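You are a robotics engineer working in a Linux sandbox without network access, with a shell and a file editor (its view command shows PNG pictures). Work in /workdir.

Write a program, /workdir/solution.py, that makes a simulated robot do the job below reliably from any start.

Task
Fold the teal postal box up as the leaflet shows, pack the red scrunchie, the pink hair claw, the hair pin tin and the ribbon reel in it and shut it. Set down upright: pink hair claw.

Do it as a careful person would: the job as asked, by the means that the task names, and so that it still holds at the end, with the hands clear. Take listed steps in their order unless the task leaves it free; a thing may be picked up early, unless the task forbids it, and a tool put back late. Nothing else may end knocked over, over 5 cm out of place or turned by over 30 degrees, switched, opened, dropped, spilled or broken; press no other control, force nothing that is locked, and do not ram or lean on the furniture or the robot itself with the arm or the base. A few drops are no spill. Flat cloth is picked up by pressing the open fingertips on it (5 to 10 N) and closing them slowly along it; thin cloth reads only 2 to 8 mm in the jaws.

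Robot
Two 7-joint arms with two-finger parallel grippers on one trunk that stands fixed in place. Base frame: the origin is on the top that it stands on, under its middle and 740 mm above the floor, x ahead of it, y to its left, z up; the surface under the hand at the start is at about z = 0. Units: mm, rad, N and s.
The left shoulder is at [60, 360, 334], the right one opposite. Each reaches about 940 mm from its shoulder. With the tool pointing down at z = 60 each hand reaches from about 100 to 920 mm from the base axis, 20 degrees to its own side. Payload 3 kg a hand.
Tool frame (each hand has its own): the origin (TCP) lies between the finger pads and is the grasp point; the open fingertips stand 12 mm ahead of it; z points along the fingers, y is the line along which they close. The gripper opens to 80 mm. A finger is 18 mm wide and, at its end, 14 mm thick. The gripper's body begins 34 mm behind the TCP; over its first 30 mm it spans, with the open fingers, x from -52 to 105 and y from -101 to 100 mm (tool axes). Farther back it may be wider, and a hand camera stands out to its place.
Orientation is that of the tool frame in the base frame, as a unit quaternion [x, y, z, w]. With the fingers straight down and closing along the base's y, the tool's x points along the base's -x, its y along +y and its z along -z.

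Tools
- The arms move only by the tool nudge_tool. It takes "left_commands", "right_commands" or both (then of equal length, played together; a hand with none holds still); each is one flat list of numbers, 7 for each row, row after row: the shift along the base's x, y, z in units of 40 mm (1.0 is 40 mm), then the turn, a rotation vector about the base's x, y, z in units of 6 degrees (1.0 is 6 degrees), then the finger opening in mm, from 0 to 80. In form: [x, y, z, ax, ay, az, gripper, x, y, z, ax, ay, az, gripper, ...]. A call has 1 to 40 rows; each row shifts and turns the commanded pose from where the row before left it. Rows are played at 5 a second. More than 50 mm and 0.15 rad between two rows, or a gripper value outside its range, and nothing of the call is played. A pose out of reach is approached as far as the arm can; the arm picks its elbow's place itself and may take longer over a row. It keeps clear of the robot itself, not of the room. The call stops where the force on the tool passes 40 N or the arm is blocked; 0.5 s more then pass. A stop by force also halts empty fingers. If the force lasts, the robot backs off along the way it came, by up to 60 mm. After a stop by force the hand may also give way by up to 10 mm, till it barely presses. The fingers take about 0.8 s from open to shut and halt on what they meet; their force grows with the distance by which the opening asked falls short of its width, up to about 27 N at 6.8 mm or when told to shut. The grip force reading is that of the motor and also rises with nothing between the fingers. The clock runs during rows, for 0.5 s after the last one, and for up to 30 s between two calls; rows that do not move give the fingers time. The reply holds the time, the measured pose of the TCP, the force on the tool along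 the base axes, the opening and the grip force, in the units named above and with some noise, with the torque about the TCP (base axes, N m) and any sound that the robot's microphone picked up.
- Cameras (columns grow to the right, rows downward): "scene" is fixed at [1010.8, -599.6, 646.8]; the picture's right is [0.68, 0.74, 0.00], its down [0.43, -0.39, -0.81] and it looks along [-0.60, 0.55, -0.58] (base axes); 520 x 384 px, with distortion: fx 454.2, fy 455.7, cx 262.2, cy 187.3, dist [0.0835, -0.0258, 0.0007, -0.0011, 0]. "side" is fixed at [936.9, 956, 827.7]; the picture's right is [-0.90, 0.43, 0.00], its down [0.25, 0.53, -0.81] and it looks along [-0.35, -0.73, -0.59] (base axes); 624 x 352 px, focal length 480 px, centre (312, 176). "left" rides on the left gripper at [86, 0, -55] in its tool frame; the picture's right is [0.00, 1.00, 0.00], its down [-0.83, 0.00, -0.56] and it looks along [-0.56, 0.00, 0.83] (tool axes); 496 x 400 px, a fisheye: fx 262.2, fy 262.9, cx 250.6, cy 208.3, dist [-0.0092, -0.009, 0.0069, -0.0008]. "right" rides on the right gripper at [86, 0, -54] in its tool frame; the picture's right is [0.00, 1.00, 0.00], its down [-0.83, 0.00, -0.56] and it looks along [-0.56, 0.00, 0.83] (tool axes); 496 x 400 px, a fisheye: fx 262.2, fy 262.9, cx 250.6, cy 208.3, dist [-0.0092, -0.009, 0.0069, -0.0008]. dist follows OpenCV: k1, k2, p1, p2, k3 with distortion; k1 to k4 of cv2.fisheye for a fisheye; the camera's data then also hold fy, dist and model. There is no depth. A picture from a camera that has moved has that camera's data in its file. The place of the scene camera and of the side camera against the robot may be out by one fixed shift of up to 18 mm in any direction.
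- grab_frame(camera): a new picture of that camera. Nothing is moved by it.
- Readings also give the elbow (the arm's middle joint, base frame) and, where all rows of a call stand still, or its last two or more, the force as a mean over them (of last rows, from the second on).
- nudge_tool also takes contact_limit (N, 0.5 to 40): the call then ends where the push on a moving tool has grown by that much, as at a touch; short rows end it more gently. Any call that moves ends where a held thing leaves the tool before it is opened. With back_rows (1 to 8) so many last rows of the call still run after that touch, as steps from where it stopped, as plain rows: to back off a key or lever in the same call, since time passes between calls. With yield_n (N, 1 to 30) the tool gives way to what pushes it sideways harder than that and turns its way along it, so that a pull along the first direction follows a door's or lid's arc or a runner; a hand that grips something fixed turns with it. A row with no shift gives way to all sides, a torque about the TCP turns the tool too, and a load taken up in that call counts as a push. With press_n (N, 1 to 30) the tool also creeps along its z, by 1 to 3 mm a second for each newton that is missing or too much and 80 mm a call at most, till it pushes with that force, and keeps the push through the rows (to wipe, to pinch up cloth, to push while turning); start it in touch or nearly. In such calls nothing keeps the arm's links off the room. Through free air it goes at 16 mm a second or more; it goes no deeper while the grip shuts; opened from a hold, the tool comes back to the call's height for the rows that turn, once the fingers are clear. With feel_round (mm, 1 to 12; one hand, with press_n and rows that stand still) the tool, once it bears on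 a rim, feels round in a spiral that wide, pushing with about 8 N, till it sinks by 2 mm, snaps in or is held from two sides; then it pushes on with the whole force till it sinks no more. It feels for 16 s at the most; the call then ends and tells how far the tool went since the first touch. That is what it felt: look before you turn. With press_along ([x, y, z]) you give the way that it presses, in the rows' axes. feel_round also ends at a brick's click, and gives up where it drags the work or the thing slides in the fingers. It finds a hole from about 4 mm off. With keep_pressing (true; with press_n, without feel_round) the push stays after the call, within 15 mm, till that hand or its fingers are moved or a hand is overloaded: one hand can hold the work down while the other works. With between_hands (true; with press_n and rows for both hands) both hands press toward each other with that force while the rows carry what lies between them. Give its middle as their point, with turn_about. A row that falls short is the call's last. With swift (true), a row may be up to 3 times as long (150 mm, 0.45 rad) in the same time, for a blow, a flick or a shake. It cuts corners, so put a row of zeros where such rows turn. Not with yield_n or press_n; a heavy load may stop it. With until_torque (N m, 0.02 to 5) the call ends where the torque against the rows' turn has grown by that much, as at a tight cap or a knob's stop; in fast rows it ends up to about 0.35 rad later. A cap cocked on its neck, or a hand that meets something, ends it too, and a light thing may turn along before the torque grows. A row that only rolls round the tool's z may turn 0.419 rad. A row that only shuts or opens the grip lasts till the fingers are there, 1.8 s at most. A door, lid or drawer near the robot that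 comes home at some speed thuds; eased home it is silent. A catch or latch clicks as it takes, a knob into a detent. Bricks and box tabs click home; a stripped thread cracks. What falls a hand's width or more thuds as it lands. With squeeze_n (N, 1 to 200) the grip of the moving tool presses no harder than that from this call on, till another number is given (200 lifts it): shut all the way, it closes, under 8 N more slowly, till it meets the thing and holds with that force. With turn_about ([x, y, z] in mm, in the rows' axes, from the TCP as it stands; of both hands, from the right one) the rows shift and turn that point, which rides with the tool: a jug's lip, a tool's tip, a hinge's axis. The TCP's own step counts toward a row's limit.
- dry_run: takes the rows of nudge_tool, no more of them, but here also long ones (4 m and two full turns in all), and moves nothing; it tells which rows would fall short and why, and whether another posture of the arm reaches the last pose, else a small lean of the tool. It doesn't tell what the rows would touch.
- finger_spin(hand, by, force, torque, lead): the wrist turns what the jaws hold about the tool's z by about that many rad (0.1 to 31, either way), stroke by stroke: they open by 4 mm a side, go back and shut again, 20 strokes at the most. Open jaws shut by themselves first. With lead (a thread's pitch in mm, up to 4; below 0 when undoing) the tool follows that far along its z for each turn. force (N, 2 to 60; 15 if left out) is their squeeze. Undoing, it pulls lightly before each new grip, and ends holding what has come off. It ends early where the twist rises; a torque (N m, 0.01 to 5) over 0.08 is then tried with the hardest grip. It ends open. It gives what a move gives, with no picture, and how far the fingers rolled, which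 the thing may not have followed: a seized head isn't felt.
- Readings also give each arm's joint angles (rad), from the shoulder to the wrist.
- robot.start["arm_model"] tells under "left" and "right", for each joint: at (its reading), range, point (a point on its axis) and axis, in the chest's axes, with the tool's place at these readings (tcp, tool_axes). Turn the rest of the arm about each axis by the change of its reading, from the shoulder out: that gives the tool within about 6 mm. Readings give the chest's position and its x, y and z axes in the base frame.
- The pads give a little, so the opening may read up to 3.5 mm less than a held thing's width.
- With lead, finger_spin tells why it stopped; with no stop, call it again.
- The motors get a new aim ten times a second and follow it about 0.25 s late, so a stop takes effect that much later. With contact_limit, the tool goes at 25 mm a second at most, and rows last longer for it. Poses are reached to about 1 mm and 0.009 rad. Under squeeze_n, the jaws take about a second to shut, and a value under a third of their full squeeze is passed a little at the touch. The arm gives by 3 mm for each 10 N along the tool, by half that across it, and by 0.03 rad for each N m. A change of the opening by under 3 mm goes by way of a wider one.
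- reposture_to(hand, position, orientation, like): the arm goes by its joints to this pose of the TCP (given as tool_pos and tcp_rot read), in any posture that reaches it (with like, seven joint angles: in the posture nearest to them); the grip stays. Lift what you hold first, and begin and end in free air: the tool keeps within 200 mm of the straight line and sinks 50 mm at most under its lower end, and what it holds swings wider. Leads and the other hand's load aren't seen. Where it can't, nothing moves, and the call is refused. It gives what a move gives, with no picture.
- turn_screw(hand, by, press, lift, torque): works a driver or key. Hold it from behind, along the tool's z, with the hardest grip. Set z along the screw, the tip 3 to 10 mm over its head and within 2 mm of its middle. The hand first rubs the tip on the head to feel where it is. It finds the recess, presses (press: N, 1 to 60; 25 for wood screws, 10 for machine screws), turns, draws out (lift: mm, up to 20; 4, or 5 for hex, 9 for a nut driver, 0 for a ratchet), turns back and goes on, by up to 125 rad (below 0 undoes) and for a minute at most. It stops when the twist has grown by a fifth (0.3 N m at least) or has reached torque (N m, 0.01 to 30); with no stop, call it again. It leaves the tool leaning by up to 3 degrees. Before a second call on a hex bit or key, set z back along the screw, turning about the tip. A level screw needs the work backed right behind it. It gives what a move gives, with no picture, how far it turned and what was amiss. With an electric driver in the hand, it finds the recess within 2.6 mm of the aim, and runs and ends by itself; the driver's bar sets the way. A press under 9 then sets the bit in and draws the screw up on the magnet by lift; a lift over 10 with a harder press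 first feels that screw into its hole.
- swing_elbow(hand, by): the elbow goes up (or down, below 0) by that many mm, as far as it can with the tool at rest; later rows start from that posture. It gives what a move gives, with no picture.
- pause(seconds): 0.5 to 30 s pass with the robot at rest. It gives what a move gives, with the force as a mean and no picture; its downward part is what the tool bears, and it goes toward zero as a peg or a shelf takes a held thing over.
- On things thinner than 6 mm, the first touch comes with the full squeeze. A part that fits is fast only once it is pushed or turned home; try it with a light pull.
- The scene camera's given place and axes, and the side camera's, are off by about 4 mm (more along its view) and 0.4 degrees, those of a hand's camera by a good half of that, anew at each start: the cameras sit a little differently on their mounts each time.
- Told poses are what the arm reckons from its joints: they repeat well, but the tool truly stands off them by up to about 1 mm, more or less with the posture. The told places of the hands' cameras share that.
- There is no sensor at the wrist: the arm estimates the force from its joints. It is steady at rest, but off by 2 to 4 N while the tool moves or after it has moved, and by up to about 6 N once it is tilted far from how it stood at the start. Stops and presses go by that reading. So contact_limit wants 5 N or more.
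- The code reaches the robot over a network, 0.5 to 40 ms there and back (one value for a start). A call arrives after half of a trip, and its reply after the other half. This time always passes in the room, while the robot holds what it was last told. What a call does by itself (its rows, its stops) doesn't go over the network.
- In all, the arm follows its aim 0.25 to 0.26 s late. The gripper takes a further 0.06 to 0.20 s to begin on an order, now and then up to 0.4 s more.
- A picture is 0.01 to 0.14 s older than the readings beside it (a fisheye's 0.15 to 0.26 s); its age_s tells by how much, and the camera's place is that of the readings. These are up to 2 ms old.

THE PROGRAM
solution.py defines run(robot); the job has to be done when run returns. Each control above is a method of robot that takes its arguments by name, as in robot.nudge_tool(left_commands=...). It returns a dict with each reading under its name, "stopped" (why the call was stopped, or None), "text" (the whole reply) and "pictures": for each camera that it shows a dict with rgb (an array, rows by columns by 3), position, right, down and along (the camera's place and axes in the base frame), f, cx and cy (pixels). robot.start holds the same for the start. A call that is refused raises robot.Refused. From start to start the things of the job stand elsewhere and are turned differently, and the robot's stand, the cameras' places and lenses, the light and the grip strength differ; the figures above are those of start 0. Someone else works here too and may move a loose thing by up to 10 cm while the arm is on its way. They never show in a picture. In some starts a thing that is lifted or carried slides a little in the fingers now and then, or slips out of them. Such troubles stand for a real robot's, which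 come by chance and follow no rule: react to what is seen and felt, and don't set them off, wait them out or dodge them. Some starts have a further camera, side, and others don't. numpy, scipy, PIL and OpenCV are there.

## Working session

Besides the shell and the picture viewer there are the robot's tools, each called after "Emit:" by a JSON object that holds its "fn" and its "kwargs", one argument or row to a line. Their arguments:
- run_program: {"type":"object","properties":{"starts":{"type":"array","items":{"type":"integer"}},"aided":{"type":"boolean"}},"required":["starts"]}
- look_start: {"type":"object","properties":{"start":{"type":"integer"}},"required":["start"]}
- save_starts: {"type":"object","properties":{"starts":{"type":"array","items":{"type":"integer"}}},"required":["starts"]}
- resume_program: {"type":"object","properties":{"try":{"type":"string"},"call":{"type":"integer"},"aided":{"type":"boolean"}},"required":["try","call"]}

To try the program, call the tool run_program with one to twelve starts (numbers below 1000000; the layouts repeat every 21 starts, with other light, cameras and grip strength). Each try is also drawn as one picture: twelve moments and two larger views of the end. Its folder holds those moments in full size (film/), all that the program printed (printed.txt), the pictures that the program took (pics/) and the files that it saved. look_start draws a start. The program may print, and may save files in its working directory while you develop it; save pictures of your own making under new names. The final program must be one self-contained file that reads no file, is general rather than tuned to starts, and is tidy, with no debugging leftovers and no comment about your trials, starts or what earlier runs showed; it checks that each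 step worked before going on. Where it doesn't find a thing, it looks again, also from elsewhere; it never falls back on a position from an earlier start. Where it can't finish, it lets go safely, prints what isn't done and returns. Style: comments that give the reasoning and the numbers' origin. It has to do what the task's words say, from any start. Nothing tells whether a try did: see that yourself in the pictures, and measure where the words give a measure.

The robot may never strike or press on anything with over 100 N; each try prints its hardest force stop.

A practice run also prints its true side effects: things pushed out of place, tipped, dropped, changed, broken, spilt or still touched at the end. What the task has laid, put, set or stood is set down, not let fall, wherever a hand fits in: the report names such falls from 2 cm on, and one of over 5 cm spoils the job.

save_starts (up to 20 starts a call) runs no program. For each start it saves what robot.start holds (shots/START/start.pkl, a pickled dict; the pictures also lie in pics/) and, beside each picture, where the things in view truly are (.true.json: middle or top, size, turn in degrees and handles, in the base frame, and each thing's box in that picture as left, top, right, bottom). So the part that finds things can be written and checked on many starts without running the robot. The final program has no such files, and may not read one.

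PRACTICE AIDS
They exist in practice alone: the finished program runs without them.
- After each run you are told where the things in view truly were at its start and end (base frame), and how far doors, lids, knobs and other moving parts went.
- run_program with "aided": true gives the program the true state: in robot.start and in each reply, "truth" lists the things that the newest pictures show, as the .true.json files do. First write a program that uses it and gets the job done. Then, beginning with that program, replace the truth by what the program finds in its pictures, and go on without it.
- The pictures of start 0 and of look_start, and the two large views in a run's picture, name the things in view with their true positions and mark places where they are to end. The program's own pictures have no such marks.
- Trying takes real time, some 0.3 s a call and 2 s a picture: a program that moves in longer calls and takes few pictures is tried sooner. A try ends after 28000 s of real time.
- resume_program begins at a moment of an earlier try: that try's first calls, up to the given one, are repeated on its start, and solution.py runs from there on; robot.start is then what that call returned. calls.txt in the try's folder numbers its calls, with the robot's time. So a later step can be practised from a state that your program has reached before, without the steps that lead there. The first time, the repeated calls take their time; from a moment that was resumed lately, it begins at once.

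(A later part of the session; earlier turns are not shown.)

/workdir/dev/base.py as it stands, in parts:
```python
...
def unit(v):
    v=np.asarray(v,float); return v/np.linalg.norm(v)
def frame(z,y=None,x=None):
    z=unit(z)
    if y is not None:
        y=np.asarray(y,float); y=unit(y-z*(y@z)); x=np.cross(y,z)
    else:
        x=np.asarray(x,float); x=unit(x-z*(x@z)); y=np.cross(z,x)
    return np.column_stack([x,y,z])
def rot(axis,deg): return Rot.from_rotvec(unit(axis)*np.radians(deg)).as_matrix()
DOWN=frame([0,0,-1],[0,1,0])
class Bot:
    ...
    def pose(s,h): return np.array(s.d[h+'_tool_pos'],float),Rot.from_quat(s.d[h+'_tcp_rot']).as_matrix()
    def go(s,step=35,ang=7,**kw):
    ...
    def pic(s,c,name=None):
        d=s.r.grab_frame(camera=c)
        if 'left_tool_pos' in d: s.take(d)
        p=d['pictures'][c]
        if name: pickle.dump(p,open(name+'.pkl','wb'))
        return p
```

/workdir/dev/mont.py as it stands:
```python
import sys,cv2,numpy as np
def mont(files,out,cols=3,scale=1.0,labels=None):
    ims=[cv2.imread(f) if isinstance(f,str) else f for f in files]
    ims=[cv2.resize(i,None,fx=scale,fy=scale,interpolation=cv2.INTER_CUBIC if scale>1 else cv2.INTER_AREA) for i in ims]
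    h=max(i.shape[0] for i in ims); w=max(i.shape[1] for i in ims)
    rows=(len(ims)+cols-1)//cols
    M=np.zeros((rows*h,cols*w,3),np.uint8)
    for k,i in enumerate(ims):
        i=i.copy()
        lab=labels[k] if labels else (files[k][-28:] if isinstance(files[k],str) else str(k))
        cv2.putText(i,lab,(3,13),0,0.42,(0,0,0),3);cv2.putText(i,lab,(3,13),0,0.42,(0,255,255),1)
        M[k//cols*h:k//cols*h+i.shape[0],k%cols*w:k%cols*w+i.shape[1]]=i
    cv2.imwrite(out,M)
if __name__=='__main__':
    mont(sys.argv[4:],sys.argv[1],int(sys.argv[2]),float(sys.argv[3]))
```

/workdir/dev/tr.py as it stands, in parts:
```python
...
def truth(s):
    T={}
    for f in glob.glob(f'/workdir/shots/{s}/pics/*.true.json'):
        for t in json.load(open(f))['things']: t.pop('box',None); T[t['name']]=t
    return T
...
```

Emit:
{"fn": "run_program", "kwargs": {
  "starts": [0],
  "aided": true
}}

```text
start 0: the program ran to its end; ended at 16 s after 16 calls; force stops 0; side effects: none; picture: runs/003_start0/film.png
truly, at the start (base frame, mm): teal postal box middle [460.0, 44.0, 2.0], turned -23.0 degrees; red scrunchie middle [477.0, -258.0, 14.0], its own corners [[499.0, -275.0, 14.0], [497.0, -239.0, 13.0], [453.0, -241.0, 13.0], [454.0, -274.0, 14.0]], 71% lying open; teal postal box inside top [461.0, 46.0, 3.0], turned -23.0 degrees; pink hair claw middle [476.0, -340.0, 19.0], turned 90.0 degrees; hair pin tin middle [386.0, -340.0, 14.0], turned 90.0 degrees; ribbon reel middle [387.0, -258.0, 15.0], turned 90.0 degrees; teal postal box right side middle [567.0, -2.0, 2.0], turned to 0.0 degrees (shut 90.0, open 0.0); teal postal box front wall middle [412.0, -67.0, 2.0], turned to -0.0 degrees (shut 90.0, open 0.0); teal postal box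 right front ear middle [518.0, -114.0, 2.0], turned to -0.0 degrees (shut 90.0, open 0.0); teal postal box wall top middle [401.0, -93.0, 2.0], turned to -0.0 degrees (shut 90.0, open 0.0); order tray middle [431.0, -299.0, 6.0], turned 90.0 degrees; teal postal box inner wall middle [390.0, -118.0, 2.0], turned to 0.0 degrees (shut 90.0, open 0.0); teal postal box left side middle [353.0, 90.0, 2.0], turned to 0.0 degrees (shut 90.0, open 0.0); teal postal box back wall middle [508.0, 156.0, 2.0], turned to -0.0 degrees (shut 90.0, open 0.0); teal postal box right back ear middle [614.0, 109.0, 2.0], turned to 0.0 degrees (shut 90.0, open 0.0); teal postal box left front ear middle [305.0, -22.0, 2.0], turned to -0.0 degrees (shut 90.0, open 0.0)
truly, at the end (base frame, mm): teal postal box middle [460.0, 44.0, 2.0], turned -23.0 degrees; red scrunchie middle [477.0, -258.0, 14.0], its own corners [[499.0, -275.0, 14.0], [497.0, -239.0, 13.0], [453.0, -241.0, 13.0], [454.0, -274.0, 14.0]], 71% lying open; teal postal box inside top [461.0, 46.0, 3.0], turned -23.0 degrees; pink hair claw middle [476.0, -340.0, 19.0], turned 90.0 degrees; hair pin tin middle [386.0, -340.0, 14.0], turned 90.0 degrees; ribbon reel middle [387.0, -258.0, 15.0], turned 90.0 degrees; teal postal box left side middle [353.0, 90.0, 2.0], turned to 0.0 degrees (shut 90.0, open 0.0); teal postal box left back ear middle [401.0, 201.0, 2.0], turned to 0.0 degrees (shut 90.0, open 0.0); box leaflet middle [177.0, 85.0, 133.0], turned 94.0 degrees; teal postal box back wall middle [508.0, 156.0, 2.0], turned to -0.0 degrees (shut 90.0, open 0.0); teal postal box left front ear middle [305.0, -22.0, 2.0], turned to -0.0 degrees (shut 90.0, open 0.0); teal postal box front wall middle [412.0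, -67.0, 2.0], turned to -0.0 degrees (shut 90.0, open 0.0); teal postal box wall top middle [401.0, -93.0, 2.0], turned to -0.0 degrees (shut 90.0, open 0.0); teal postal box right side middle [567.0, -2.0, 2.0], turned to 0.0 degrees (shut 90.0, open 0.0); teal postal box left lid wing middle [458.0, 307.0, 2.0], turned to 0.0 degrees (shut 90.0, open 0.0); teal postal box right back ear middle [614.0, 109.0, 2.0], turned to 0.0 degrees (shut 90.0, open 0.0)
truly, parts that move: teal postal box right side turns from 90 (shut) to 0 (open) degrees: 0 at the start, 0 to 0 on the way, 0 at the end; teal postal box front wall turns from 90 (shut) to 0 (open) degrees: -0 at the start, -0 to -0 on the way, -0 at the end; teal postal box right front ear turns from 90 (shut) to 0 (open) degrees: -0 at the start, -0 to -0 on the way, -0 at the end; teal postal box wall top turns from 90 (shut) to 0 (open) degrees: -0 at the start, -0 to -0 on the way, -0 at the end; teal postal box inner wall turns from 90 (shut) to 0 (open) degrees: 0 at the start, 0 to 0 on the way, 0 at the end; teal postal box left side turns from 90 (shut) to 0 (open) degrees: 0 at the start, 0 to 0 on the way, 0 at the end; teal postal box back wall turns from 90 (shut) to 0 (open) degrees: -0 at the start, -0 to -0 on the way, -0 at the end; teal postal box right back ear turns from 90 (shut) to 0 (open) degrees: 0 at the start, 0 to 0 on the way, 0 at the end
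0.0], 'pivot': [400.0, -96.0, 2.0], 'now': 0.0, 'shut_open': [90.0, 0.0]}
{'name': 'teal postal box left side', 'centre': [353.0, 90.0, 2.0], 'moves': 'turns', 'axis': [0.4, 0.92, 0.0], 'pivot': [376.0, 81.0, 2.0], 'now': 0.0, 'shut_open': [90.0, 0.0]}
{'name': 'teal postal box back wall', 'centre': [508.0, 156.0, 2.0], 'moves': 'turns', 'axis': [0.92, -0.4, 0.0], 'pivot': [498.0, 133.0, 2.0], 'now': -0.0, 'shut_open': [90.0, 0.0]}
{'name': 'teal postal box right back ear', 'centre': [614.0, 109.0, 2.0], 'handles': [[619.0, 130.0, 2.0]], 'moves': 'turns', 'axis': [0.92, -0.4, 0.0], 'pivot': [604.0, 84.0, 2.0], 'now': 0.0, 'shut_open': [90.0, 0.0]}
{'name': 'teal postal box left front ear', 'centre': [305.0, -22.0, 2.0], 'handles': [[305.0, -47.0, 2.0]], 'moves': 'turns', 'axis': [-0.92, 0.4, 0.0], 'pivot': [316.0, 5.0, 2.0], 'now': -0.0, 'shut_open': [90.0, 0.0]}
{'name': 'box leaflet', 'centre': [177.0, 85.0, 133.0], 'size': [420.0, 193.0, 265.0], 'yaw': 94.0, 'tilt': 0, 'foot_top_z': [0.0, 265.0]}
{'name': 'teal postal box left back ear', 'centre': [401.0, 201.0, 2.0], 'handles': [[419.0, 216.0, 2.0]], 'moves': 'turns', 'axis': [0.92, -0.4, 0.0], 'pivot': [390.0, 176.0, 2.0], 'now': 0.0, 'shut_open': [90.0, 0.0]}
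{'name': 'teal postal box lid', 'centre': [554.0, 262.0, 2.0], 'moves': 'turns', 'axis': [0.92, -0.4, 0.0], 'pivot': [518.0, 178.0, 2.0], 'now': 0.0, 'shut_open': [90.0, 0.0]}
{'name': 'teal postal box right lid wing', 'centre': [653.0, 223.0, 2.0], 'handles': [[670.0, 228.0, 2.0]], 'moves': 'turns', 'axis': [-0.4, -0.92, 0.0], 'pivot': [634.0, 228.0, 2.0], 'now': 0.0, 'shut_open': [90.0, 0.0]}
{'name': 'teal postal box left lid wing', 'centre': [458.0, 307.0, 2.0], 'handles': [[450.0, 323.0, 2.0]], 'moves': 'turns', 'axis': [0.4, 0.92, 0.0], 'pivot': [474.0, 297.0, 2.0], 'now': 0.0, 'shut_open': [90.0, 0.0]}
{'name': 'teal postal box lid flap', 'centre': [598.0, 364.0, 2.0], 'handles': [[603.0, 376.0, 2.0]], 'moves': 'turns', 'axis': [0.92, -0.4, 0.0], 'pivot': [590.0, 346.0, 2.0], 'now': 0.0, 'shut_open': [90.0, 0.0]}
{'name': 'teal scrunchie', 'centre': [365.0, 508.0, 14.0], 'corners': [[337.0, 508.0, 14.0], [365.0, 478.0, 14.0], [393.0, 513.0, 13.0], [369.0, 537.0, 14.0]], 'top_z': 25.0, 'own_corners': [[377.0, 483.0, 15.0], [388.0, 525.0, 13.0], [345.0, 528.0, 13.0], [352.0, 482.0, 14.0]], 'lies_open': 0.71}
{'name': 'small dish', 'centre': [365.0, 550.0, 5.0], 'size': [170.0, 75.0, 10.0], 'yaw': 90.0, 'tilt': 0, 'foot_top_z': [0.0, 10.0]}
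```

```bash
cd /workdir; ls runs/003_start0 runs/003_start0/*/; cat runs/003_start0/calls.txt | cut -c1-200; sed -n '1p;3,48p' runs/003_start0/printed.txt | cut -c1-700
```

```text
runs/003_start0:
a.pkl
b0.pkl
b1.pkl
b2.pkl
b3.pkl
b4.pkl
c.pkl
calls.txt
film
film.png
pics
printed.txt
solution.py

runs/003_start0/film/:
00_0s.png
01_0s.png
02_5s.png
03_5s.png
04_5s.png
05_10s.png
06_10s.png
07_16s.png
08_16s.png
09_16s.png
10_16s.png
11_16s.png

runs/003_start0/pics/:
000_left.json
000_left.png
000_right.json
000_right.png
000_scene.json
000_scene.png
000_side.json
000_side.png
002_left.json
002_left.png
003_left.json
003_left.png
005_left.json
005_left.png
008_left.json
008_left.png
010_left.json
010_left.png
012_left.json
012_left.png
015_left.json
015_left.png
019_left.json
019_left.png
1 1.6 s nudge_tool
2 1.6 s grab_frame
3 1.6 s grab_frame
4 3.5 s nudge_tool
5 3.5 s grab_frame
6 5.1 s nudge_tool
7 5.1 s grab_frame
8 6.6 s nudge_tool
9 6.7 s grab_frame
10 8.0 s nudge_tool
11 8.0 s grab_frame
12 10.3 s nudge_tool
13 10.4 s grab_frame
14 13.3 s nudge_tool
15 16.0 s nudge_tool
16 16.0 s grab_frame
dict_keys(['stopped', 'text', 't', 'left_tool_pos', 'left_tcp_rot', 'left_force', 'left_wrist_torque', 'left_grip_width', 'left_grasp_force', 'left_joint angles', 'left_elbow', 'right_tool_pos', 'right_tcp_rot', 'right_force', 'right_wrist_torque', 'right_grip_width', 'right_grasp_force', 'right_joint angles', 'right_elbow', 'chest position', 'chest axes', 'truth', 'pictures', 'arm_model'])
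1.1064207553863525 dict_keys(['stopped', 'text', 't', 'left_tool_pos', 'left_tcp_rot', 'left_force', 'left_wrist_torque', 'left_grip_width', 'left_grasp_force', 'left_joint angles', 'left_elbow', 'right_tool_pos', 'right_tcp_rot', 'right_force', 'right_wrist_torque', 'right_grip_width', 'right_grasp_force', 'right_joint angles', 'right_elbow', "left joints allow a turn about the tool's z of", 'chest position', 'chest axes', 'truth', 'pictures']) t: 1.6
left_tool_pos: [400.1, 49.6, 330.4]
left_tcp_rot: [0.0, 0.958, -0.002, -0.288]
left_force: [-1.1, 1.4, 0.2]
left_wrist_torque: [-0.13, -0.23, -0.1]
left_grip_width: 80.0
left_grasp_force: 0.1
left_joint angles: [0.559, 0.033, 0.038, 2.012, 0.319, 1.593, 0.524]
left_elbow: [137.1, 307.9, 646.9]
right_tool_pos: [451.8, -465.0, 304.8]
right_tcp_rot: [0.0, 1.0, 0.0, 0.0]
right_force: [-0.2, 0.0, 1.1]
right_wrist_torque: [0.01, -0.04, 0.02]
right_grip_width: 80.0
right_grasp_force: 0.1
right_joint angles: [-0.271, -0.401, 0.007, 2.562, 0.003, 0.981, -0.265]
right_elbow: [15.0, -347.1, 657.2]
left joints allow a turn about the tool's z of: [4.014, -1.396]
chest position: [0.1, -0.1, 334.1]
chest axes: [[1.0, 0.0, 0.0], [0.0, 1.0, 0.0], [0.0, 0.0, 1.0]] dict_keys([]) 16
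0.9855248928070068 dict_keys(['stopped', 'text', 'taken', 'truth', 'pictures']) taken ['teal postal box', 'red scrunchie', 'teal postal box inside', 'pink hair claw', 'hair pin tin', 'ribbon reel', 'box leaflet', 'teal postal box left side', 'order tray', 'teal postal box front wall', 'teal postal box left front ear', 'teal postal box wall top', 'teal postal box left back ear', 'teal postal box back wall', 'teal postal box inner wall', 'teal postal box right side']
t: 16.0
left_tool_pos: [399.8, 101.0, 249.7]
left_tcp_rot: [0.966, 0.258, 0.003, -0.001]
left_force: [-2.2, 0.7, -1.5]
left_wrist_torque: [-0.06, -0.25, 0.09]
left_grip_width: 80.0
left_grasp_force: 0.0
left_joint angles: [0.707, -0.246, -0.054, 2.574, -0.026, 0.81, -1.948]
left_elbow: [64.9, 361.0, 660.9]
right_tool_pos: [451.7, -465.2, 304.7]
right_tcp_rot: [0.0, 1.0, 0.0, 0.0]
right_force: [1.1, 0.1, 1.2]
right_wrist_torque: [-0.01, 0.19, -0.06]
right_grip_width: 80.0
right_grasp_force: 0.1
right_joint angles: [-0.271, -0.401, 0.007, 2.562, 0.003, 0.981, -0.265]
right_elbow: [15.1, -347.1, 657.0]
left joints allow a turn about the tool's z of: [1.745, -4.189]
chest position: [0.1, -0.1, 334.1]
chest axes: [[1.0, 0.0, 0.0], [0.0, 1.0, 0.0], [0.0, 0.0, 1.0]]
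{'name': 'teal postal box', 'centre': [460.0, 44.0, 2.0], 'size': [183.0, 193.0, 3.0], 'yaw': -23.0, 'tilt': 0, 'foot_top_z': [0.0, 3.0]}
{'name': 'red scrunchie', 'centre': [477.0, -258.0, 14.0], 'corners': [[451.0, -245.0, 13.0], [460.0, -280.0, 13.0], [502.0, -271.0, 14.0], [490.0, -233.0, 13.0]], 'top_z': 26.0, 'own_corners': [[499.0, -275.0, 14.0], [497.0, -239.0, 13.0], [453.0, -241.0, 13.0], [454.0, -274.0, 14.0]], 'lies_open': 0.71}
{'name': 'teal postal box inside', 'top': [461.0, 46.0, 3.0], 'size': [156.0, 156.0], 'yaw': -23.0}
{'name': 'pink hair claw', 'centre': [476.0, -340.0, 19.0], 'size': [45.0, 24.0, 29.0], 'yaw': 90.0, 'tilt': 0, 'foot_top_z': [4.0, 33.0]}
{'name': 'hair pin tin', 'centre': [386.0, -340.0, 14.0], 'size': [46.0, 46.0, 20.0], 'yaw': 90.0, 'tilt': 0, 'foot_top_z': [4.0, 24.0]}
```

View /workdir/runs/003_start0/film.png

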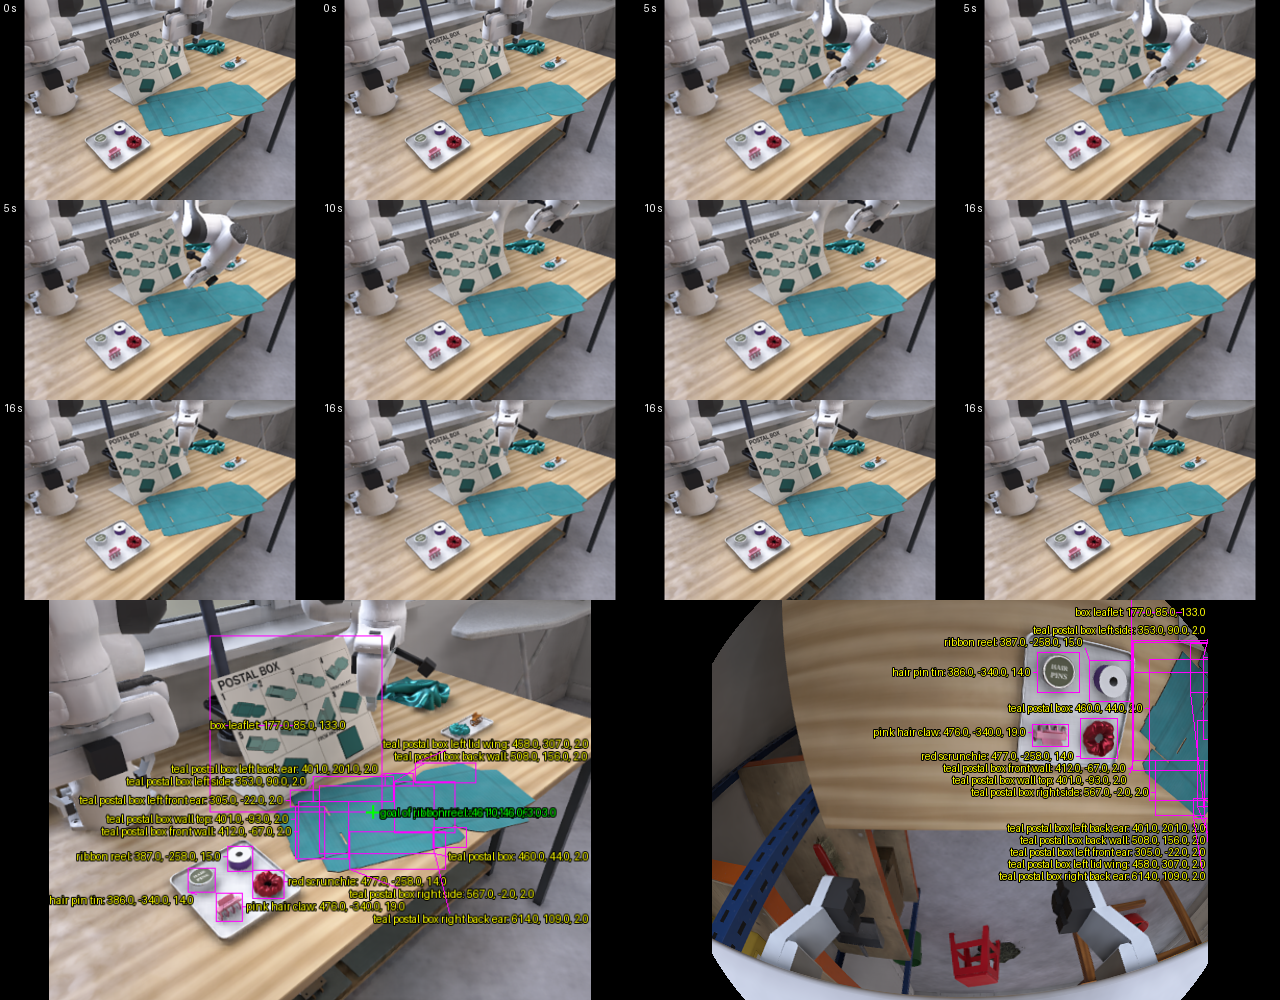

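```bash
cd /workdir; python3 dev/mont.py tmp/a.png 3 1.3 runs/003_start0/pics/{003,005,008,010,015,019}_left.png
```

```text
(no output)
```

View /workdir/tmp/a.png

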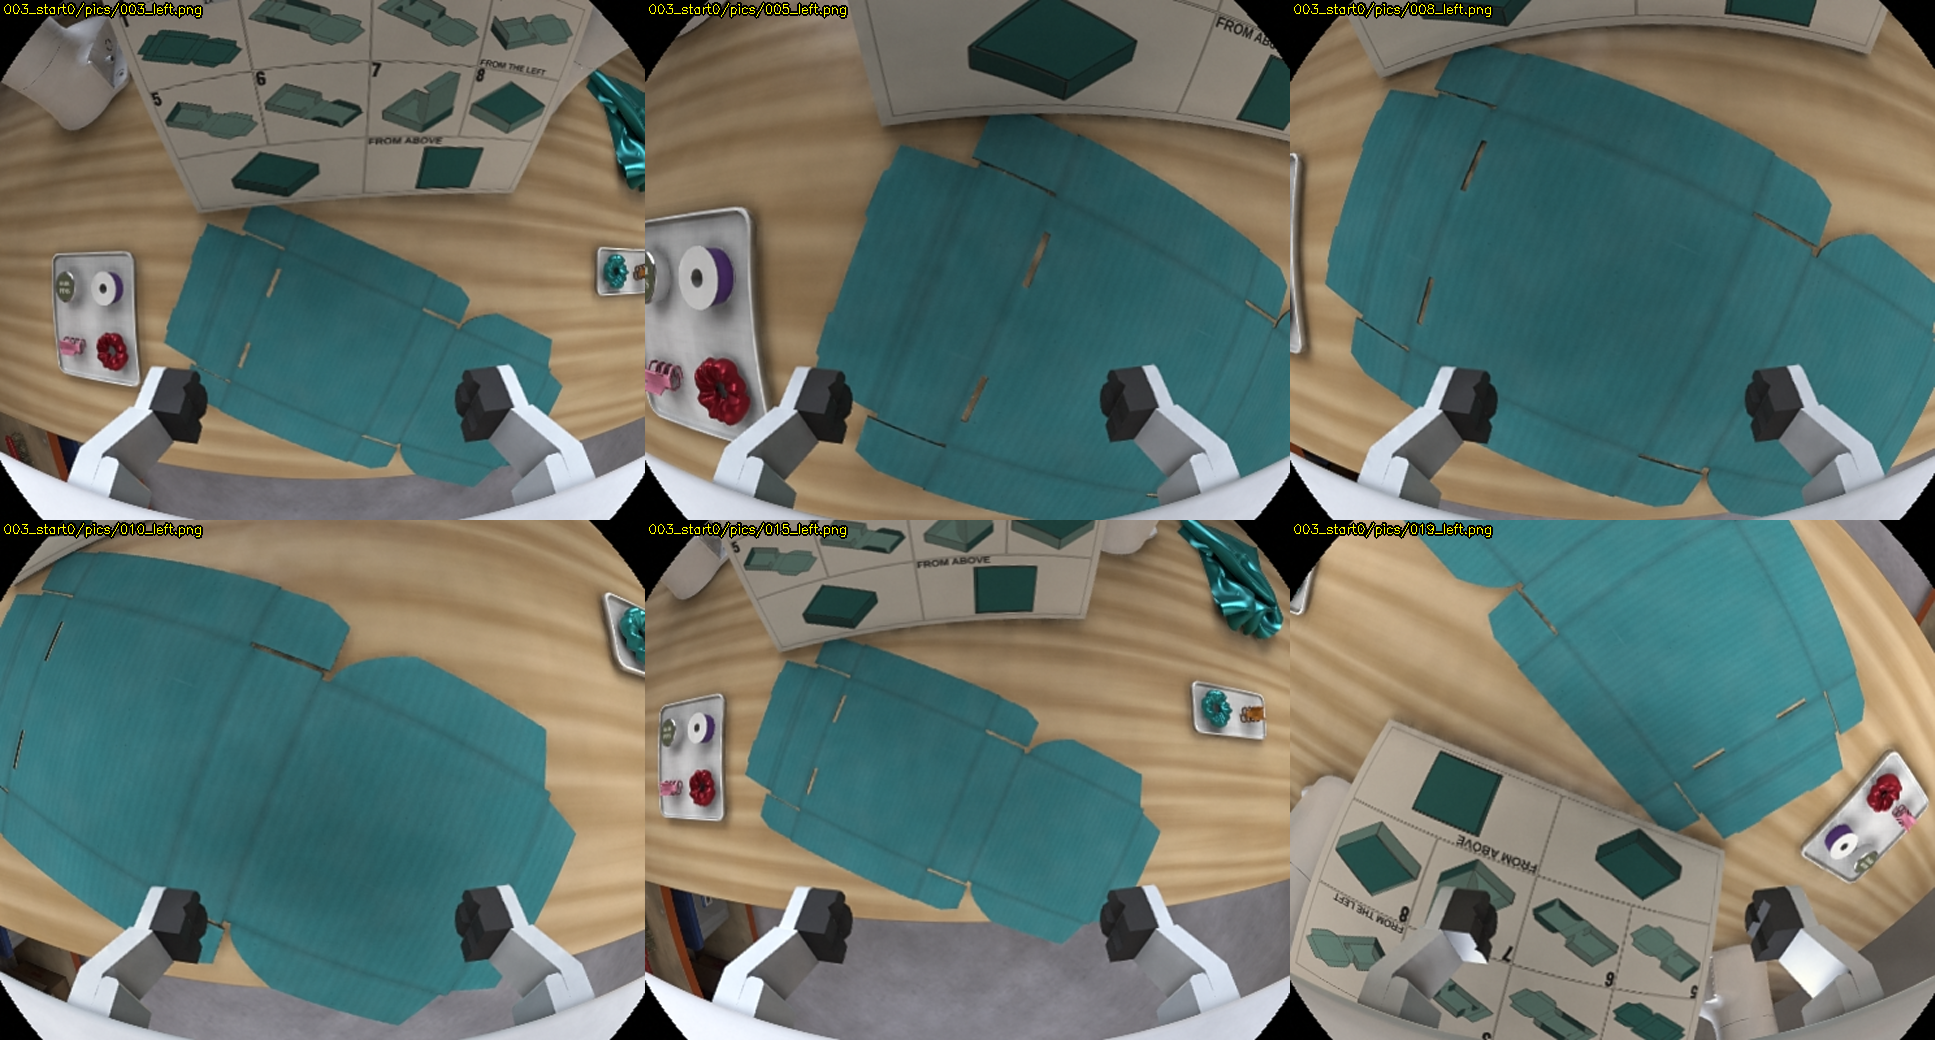

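```bash
cd /workdir; cat >> dev/base.py <<'E'
def project(pic,P):
    P=np.asarray(P,float)-pic['position']
    x,y,z=P@pic['right'],P@pic['down'],P@pic['along']
    k=pic.get('dist'); model=pic.get('model')
    if model=='fisheye':
        r=np.hypot(x,y)+1e-9; th=np.arctan2(r,z); t2=th*th
        s=th*(1+t2*(k[0]+t2*(k[1]+t2*(k[2]+t2*k[3]))))/r; u,v=x*s,y*s
        bad=th>1.5
    else:
        bad=z<1; z=np.maximum(z,1); u,v=x/z,y/z
        if k is not None:
            r2=u*u+v*v; bad=bad|(r2>1.5); s=1+r2*(k[0]+r2*(k[1]+r2*k[4]))
            u,v=u*s+2*k[2]*u*v+k[3]*(r2+2*u*u),v*s+k[2]*(r2+2*v*v)+2*k[3]*u*v
    U=np.stack([pic['cx']+pic['f']*u,pic['cy']+pic.get('fy',pic['f'])*v],-1)
    return np.where(bad[...,None],-1e4,U)
E
cat > dev/e1.py <<'E'
def run(robot):
    b=Bot(robot)
    R=rot([0,1,0],75)@DOWN
    b.go(left=([420,50,330],rot([0,1,0],50)@DOWN,80))
    for i,y in enumerate([-40,50,130,210]):
        cam=np.array([290,y,270.]); b.go(left=(cam-R@[86,0,-55],R,80)); b.pic('left','l%d'%i)
    b.go(left=([420,150,380],rot([0,1,0],50)@DOWN,80))
    # finger shape: the left hand hangs, the right one looks at it
    b.go(left=([520,40,200],DOWN,40))
    def look(cam,tg,xdir):
        a=unit(np.array(tg)-cam); xx=unit(np.array(xdir)-a*(a@xdir))
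        z=0.8263*a+0.5632*xx; x=-0.5632*a+0.8263*xx
        R=frame(z,x=x); return (np.array(cam)-R@[86,0,-55],R,80)
    b.go(right=([500,-300,300],rot([0,0,1],90)@DOWN,80))
    d=b.go(right=look(np.array([520,-150,200.]),[520,40,200],[0,0,-1])); print(d['text'])
    b.pic('right','f0'); pickle.dump(b.pose('left'),open('p0.pkl','wb'))
    b.go(left=([520,0,200],rot([0,0,1],-90)@DOWN,40));b.pic('right','f1'); pickle.dump(b.pose('left'),open('p1.pkl','wb'))
    b.go(left=([520,-50,200],rot([0,0,1],-90)@DOWN,0));b.pic('right','f2'); pickle.dump(b.pose('left'),open('p2.pkl','wb'))
    b.go(left=([520,150,130],rot([0,0,1],-90)@DOWN,80));b.pic('right','f3'); pickle.dump(b.pose('left'),open('p3.pkl','wb'))
    b.go(left=([520,200,130],DOWN,80));b.pic('right','f4'); pickle.dump(b.pose('left'),open('p4.pkl','wb'))
E
cat dev/base.py dev/e1.py > solution.py
```

```text
(no output)
```

Emit:
{"fn": "run_program", "kwargs": {
  "starts": [0],
  "aided": true
}}

```text
start 0: the program ran to its end; ended at 25 s after 22 calls; force stops 2, the hardest at 49 N; side effects: none; picture: runs/004_start0/film.png
truly, at the start (base frame, mm): teal postal box middle [460.0, 44.0, 2.0], turned -23.0 degrees; red scrunchie middle [477.0, -258.0, 14.0], its own corners [[499.0, -275.0, 14.0], [497.0, -239.0, 13.0], [453.0, -241.0, 13.0], [454.0, -274.0, 14.0]], 71% lying open; teal postal box inside top [461.0, 46.0, 3.0], turned -23.0 degrees; pink hair claw middle [476.0, -340.0, 19.0], turned 90.0 degrees; hair pin tin middle [386.0, -340.0, 14.0], turned 90.0 degrees; ribbon reel middle [387.0, -258.0, 15.0], turned 90.0 degrees; teal postal box right side middle [567.0, -2.0, 2.0], turned to 0.0 degrees (shut 90.0, open 0.0); teal postal box front wall middle [412.0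, -67.0, 2.0], turned to -0.0 degrees (shut 90.0, open 0.0); teal postal box right front ear middle [518.0, -114.0, 2.0], turned to -0.0 degrees (shut 90.0, open 0.0); teal postal box wall top middle [401.0, -93.0, 2.0], turned to -0.0 degrees (shut 90.0, open 0.0); order tray middle [431.0, -299.0, 6.0], turned 90.0 degrees; teal postal box inner wall middle [390.0, -118.0, 2.0], turned to 0.0 degrees (shut 90.0, open 0.0); teal postal box left side middle [353.0, 90.0, 2.0], turned to 0.0 degrees (shut 90.0, open 0.0); teal postal box back wall middle [508.0, 156.0, 2.0], turned to -0.0 degrees (shut 90.0, open 0.0); teal postal box right back ear middle [614.0, 109.0, 2.0], turned to 0.0 degrees (shut 90.0, open 0.0); teal postal box left front ear middle [305.0, -22.0, 2.0], turned to -0.0 degrees (shut 90.0, open 0.0)
truly, at the end (base frame, mm): teal postal box middle [460.0, 44.0, 2.0], turned -23.0 degrees; red scrunchie middle [477.0, -258.0, 14.0], its own corners [[499.0, -275.0, 14.0], [497.0, -239.0, 13.0], [453.0, -241.0, 13.0], [454.0, -274.0, 14.0]], 71% lying open; teal postal box inside top [461.0, 46.0, 3.0], turned -23.0 degrees; pink hair claw middle [476.0, -340.0, 19.0], turned 90.0 degrees; hair pin tin middle [386.0, -340.0, 14.0], turned 90.0 degrees; ribbon reel middle [387.0, -258.0, 15.0], turned 90.0 degrees; teal postal box back wall middle [508.0, 156.0, 2.0], turned to -0.0 degrees (shut 90.0, open 0.0); teal postal box lid middle [554.0, 262.0, 2.0], turned to 0.0 degrees (shut 90.0, open 0.0); teal postal box left back ear middle [401.0, 201.0, 2.0], turned to 0.0 degrees (shut 90.0, open 0.0); teal postal box left lid wing middle [458.0, 307.0, 2.0], turned to 0.0 degrees (shut 90.0, open 0.0); teal postal box right back ear middle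 [614.0, 109.0, 2.0], turned to 0.0 degrees (shut 90.0, open 0.0); teal postal box right lid wing middle [653.0, 223.0, 2.0], turned to 0.0 degrees (shut 90.0, open 0.0); teal postal box lid flap middle [598.0, 364.0, 2.0], turned to 0.0 degrees (shut 90.0, open 0.0); teal postal box left side middle [353.0, 90.0, 2.0], turned to 0.0 degrees (shut 90.0, open 0.0); teal postal box right side middle [567.0, -2.0, 2.0], turned to 0.0 degrees (shut 90.0, open 0.0); teal postal box right front ear middle [518.0, -114.0, 2.0], turned to -0.0 degrees (shut 90.0, open 0.0)
truly, parts that move: teal postal box right side turns from 90 (shut) to 0 (open) degrees: 0 at the start, 0 to 0 on the way, 0 at the end; teal postal box front wall turns from 90 (shut) to 0 (open) degrees: -0 at the start, -0 to -0 on the way, -0 at the end; teal postal box right front ear turns from 90 (shut) to 0 (open) degrees: -0 at the start, -0 to -0 on the way, -0 at the end; teal postal box wall top turns from 90 (shut) to 0 (open) degrees: -0 at the start, -0 to -0 on the way, -0 at the end; teal postal box inner wall turns from 90 (shut) to 0 (open) degrees: 0 at the start, 0 to 0 on the way, 0 at the end; teal postal box left side turns from 90 (shut) to 0 (open) degrees: 0 at the start, 0 to 0 on the way, 0 at the end; teal postal box back wall turns from 90 (shut) to 0 (open) degrees: -0 at the start, -0 to -0 on the way, -0 at the end; teal postal box right back ear turns from 90 (shut) to 0 (open) degrees: 0 at the start, 0 to 0 on the way, 0 at the end
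t: 17.1
left_tool_pos: [519.8, 40.1, 199.3]
left_tcp_rot: [0.003, 1.0, -0.002, -0.003]
left_force: [-1.4, 0.1, 0.6]
left_wrist_torque: [0.08, -0.17, -0.05]
left_grip_width: 40.0
left_grasp_force: 0.1
left_joint angles: [0.585, 0.211, 0.023, 2.164, 0.002, 0.77, 0.6]
left_elbow: [181.0, 277.1, 625.9]
right_tool_pos: [521.0, -56.7, 240.2]
right_tcp_rot: [-0.624, 0.625, 0.331, 0.33]
right_force: [0.6, 0.0, 0.7]
right_wrist_torque: [0.0, 0.02, -0.07]
right_grip_width: 80.0
right_grasp_force: 0.1
right_joint angles: [0.401, 0.098, -0.009, 2.335, 1.408, 0.887, -2.25]
right_elbow: [164.1, -315.8, 641.0]
right joints allow a turn about the tool's z of: [4.189, -1.222]
chest position: [0.1, -0.1, 334.1]
chest axes: [[1.0, 0.0, 0.0], [0.0, 1.0, 0.0], [0.0, 0.0, 1.0]]
STOP stopped in row 7 (right hand): the force on the tool passed its limit at 49 N (the readings are from after the stop) (hand on the other arm); the commanded pose is now the measured one
STOP stopped in row 5 (left hand): the force on the tool passed its limit at 49 N (the readings are from after the stop) (hand on the other arm); the commanded pose is now the measured one
```

```bash
cd /workdir; cat > dev/pk.py <<'E'
import pickle,sys,cv2,numpy as np
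sys.path.insert(0,'/workdir/dev')
from mont import mont
def L(f): return pickle.load(open(f,'rb'))
def bgr(p): return np.ascontiguousarray(p['rgb'][...,::-1])
E
python3 - <<'E'
import sys; sys.path.insert(0,'dev')
from pk import *
mont([bgr(L(f'runs/004_start0/l{i}.pkl'))[:300] for i in range(4)],'tmp/a.png',2,2)
mont([bgr(L(f'runs/004_start0/f{i}.pkl')) for i in range(5)],'tmp/b.png',3,1.3)
E
```

```text
(no output)
```

View /workdir/tmp/a.png

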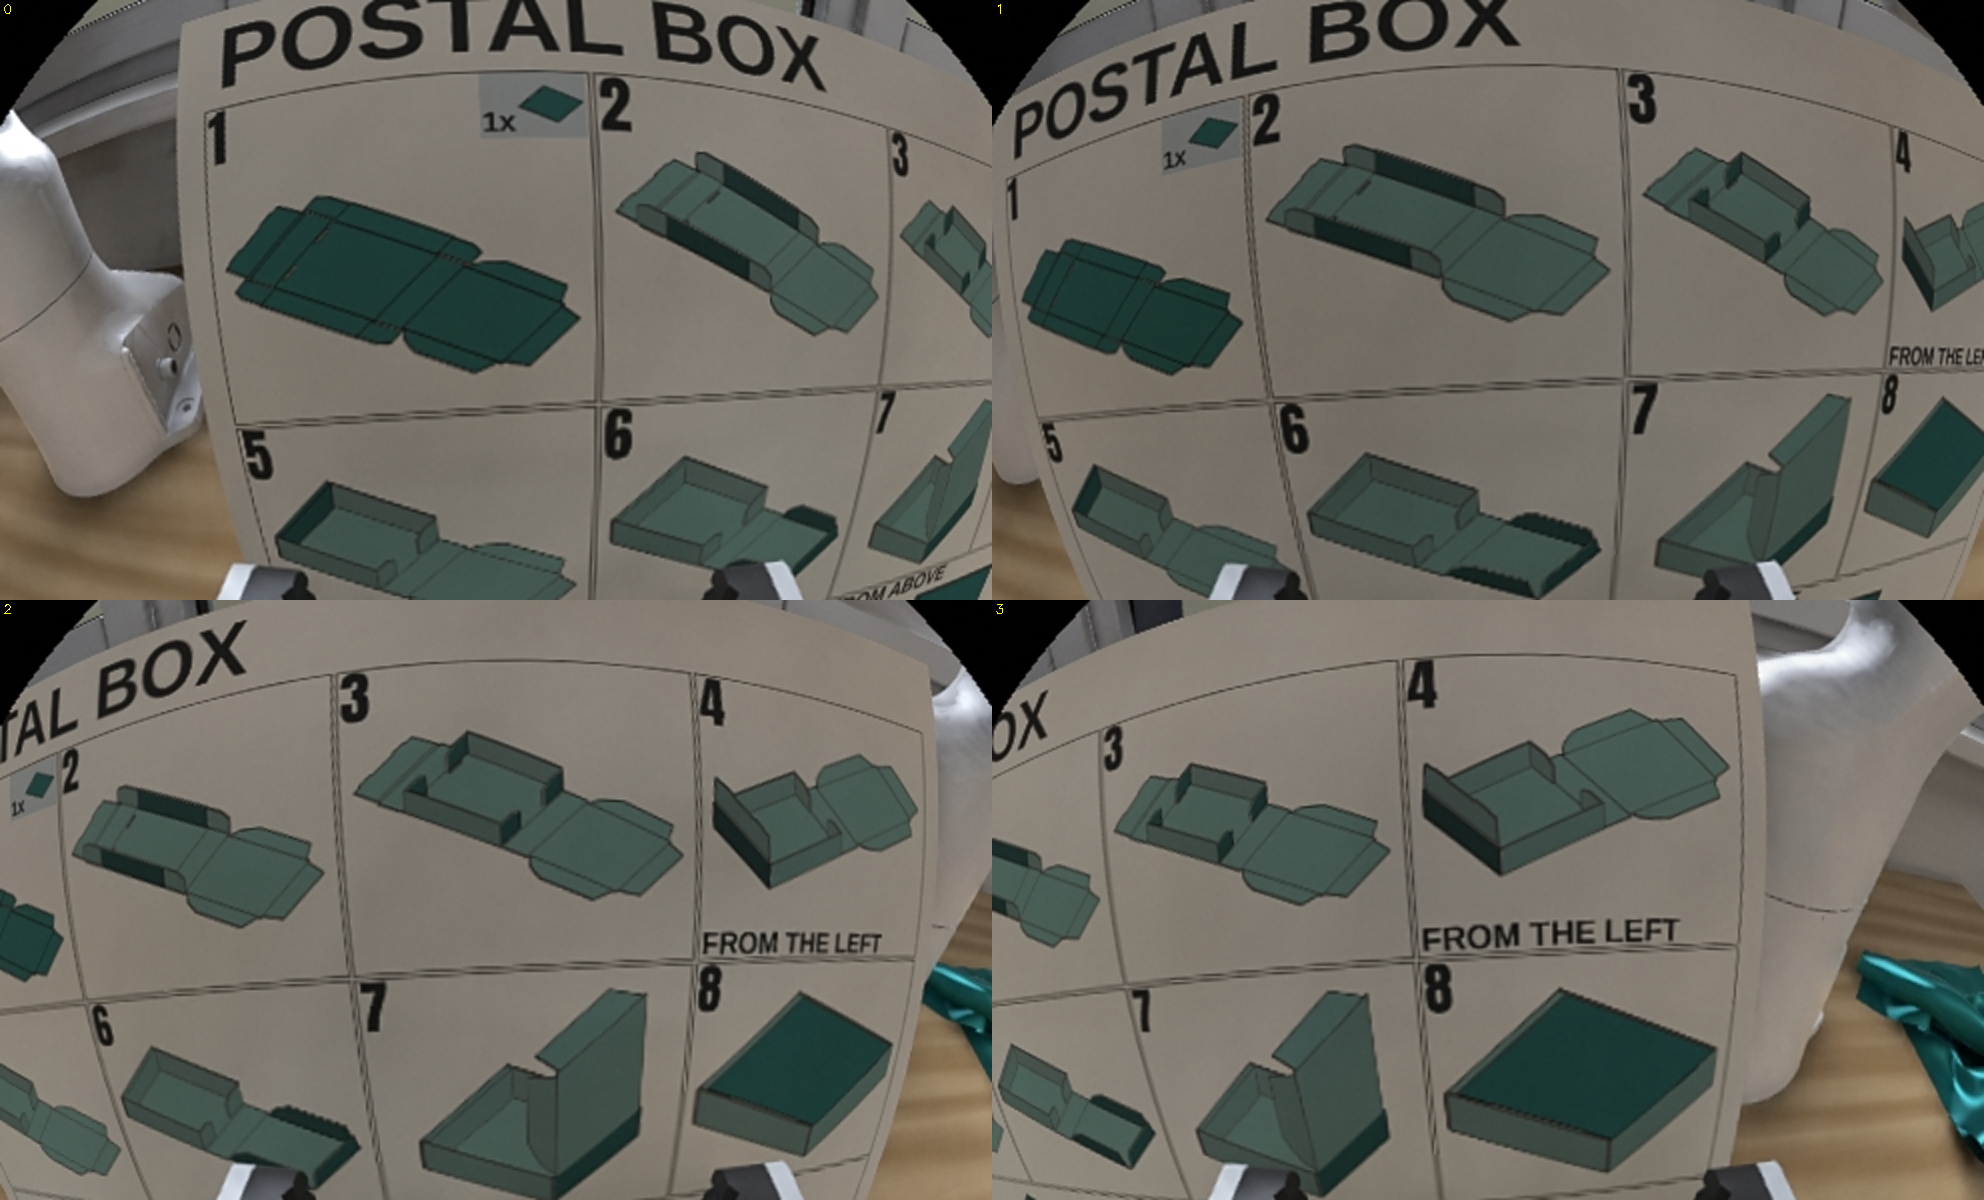

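View /workdir/tmp/b.png

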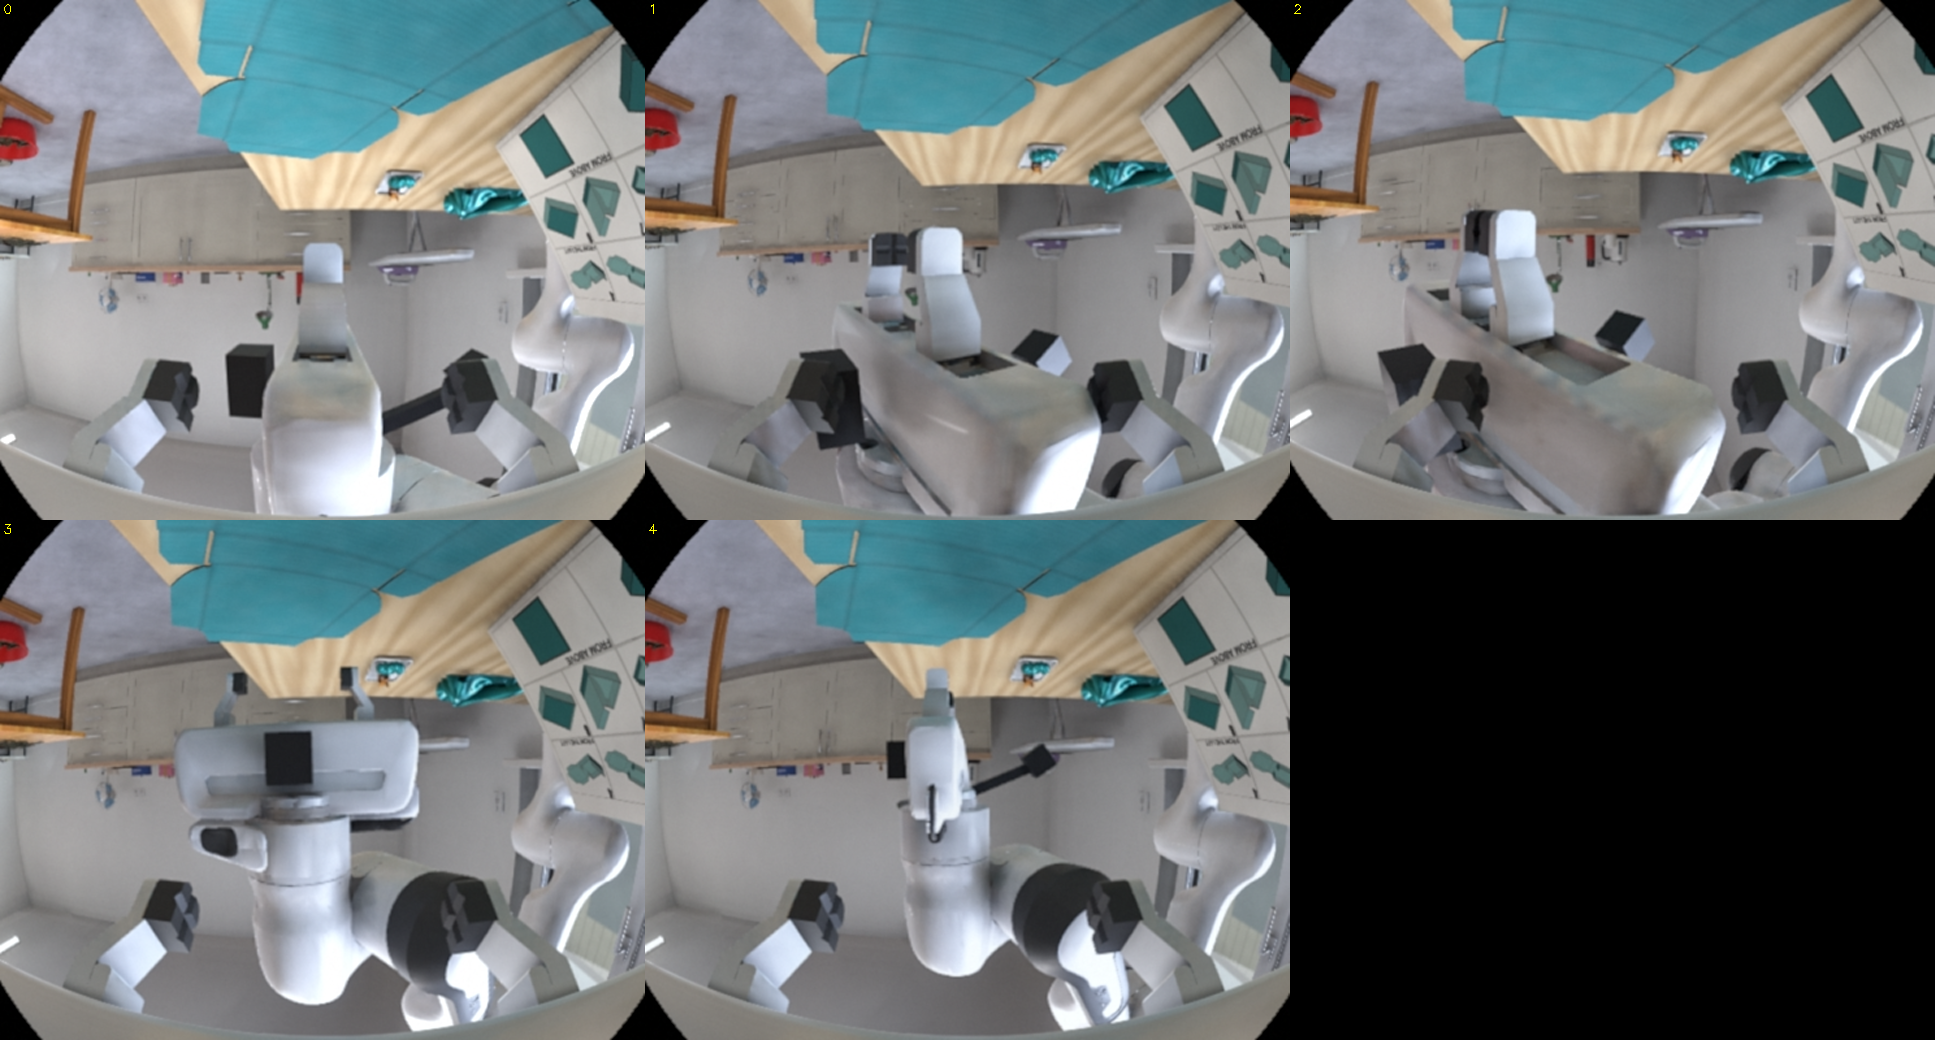

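```bash
cd /workdir; cat > dev/geo.py <<'E'
import sys; sys.path.insert(0,'dev')
from pk import *; from base import *; from tr import truth
acc={}
for s in range(40):
    T=truth(s); b=T['teal postal box']; 
    c=np.array(b['centre'][:2]); 
    ax=[np.array(T['teal postal box '+n]['centre'][:2])-c for n in ('lid flap','lid','inner wall') if 'teal postal box '+n in T]
    if not ax: continue
    y0=np.radians(b['yaw']); v0=np.array([-np.sin(y0),np.cos(y0)])
    v=unit(sum(a*np.sign(a@v0) for a in ax)); u=np.array([v[1],-v[0]])
    for n,t in T.items():
        if 'pivot' in t:
            acc.setdefault(n,[]).append([(np.array(t[k][:2])-c)@w for k in('pivot','centre') for w in (u,v)])
for n,a in sorted(acc.items()): print(n,len(a),np.mean(a,0))
yaw=np.radians(-23.3); c=np.array([460,44,3.]); u=np.array([np.cos(yaw),np.sin(yaw),0]); v=np.array([-np.sin(yaw),np.cos(yaw),0])
S=3
V,U=np.meshgrid(np.arange(-220,390,1/S),np.arange(-160,160,1/S))
P=c+U[...,None]*u+V[...,None]*v
out=np.zeros(U.shape+(3,),np.uint8)
for n,lo,hi in (('b0',-300,-40),('b1',-40,120),('b2',120,260),('b3',260,500)):
    p=L(f'runs/003_start0/{n}.pkl'); m=project(p,P).astype(np.float32)
    im=cv2.remap(bgr(p),m[...,0],m[...,1],cv2.INTER_CUBIC); k=(V>=lo)&(V<hi); out[k]=im[k]
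out=cv2.convertScaleAbs(out,alpha=1.4)
for x in range(-200,390,20):
    cv2.line(out,((x+220)*S,0),((x+220)*S,12),(0,0,0)); cv2.putText(out,str(x),((x+220)*S-12,24),0,0.4,(0,0,0))
    for y in range(-140,160,20): cv2.circle(out,((x+220)*S,(y+160)*S),1,(0,0,255),-1)
for y in range(-140,160,20): cv2.putText(out,str(y),(0,(y+160)*S+4),0,0.4,(0,0,0))
cv2.imwrite('tmp/a.png',out)
E
python3 dev/geo.py; pip list 2>/dev/null | head -40
```

```text
teal postal box back wall 27 [ -0.2  96.7  -0.2 121.3]
teal postal box front wall 27 [  -0.1  -96.5    0.  -121.4]
teal postal box inner wall 25 [   0.2 -152.3    0.  -176.5]
teal postal box left back ear 8 [-116.7   93.3 -115.9  120.9]
teal postal box left front ear 16 [-116.8  -93.3 -116.1 -122.4]
teal postal box left lid wing 2 [ -87.1  237.3 -106.5  241.1]
teal postal box left side 25 [ -91.6    0.1 -116.3    0. ]
teal postal box lid 7 [  0.3 145.8   0.1 237.4]
teal postal box lid flap 2 [ -0.3 328.6   0.  348.5]
teal postal box right back ear 26 [116.6  93.3 115.8 120.6]
teal postal box right front ear 27 [ 116.7  -93.2  115.9 -122.5]
teal postal box right lid wing 11 [ 87.2 237.3 106.3 240.5]
teal postal box right side 27 [ 91.6   0.1 116.1   0.3]
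teal postal box wall top 27 [  -0.  -145.5    0.1 -149.2]
```

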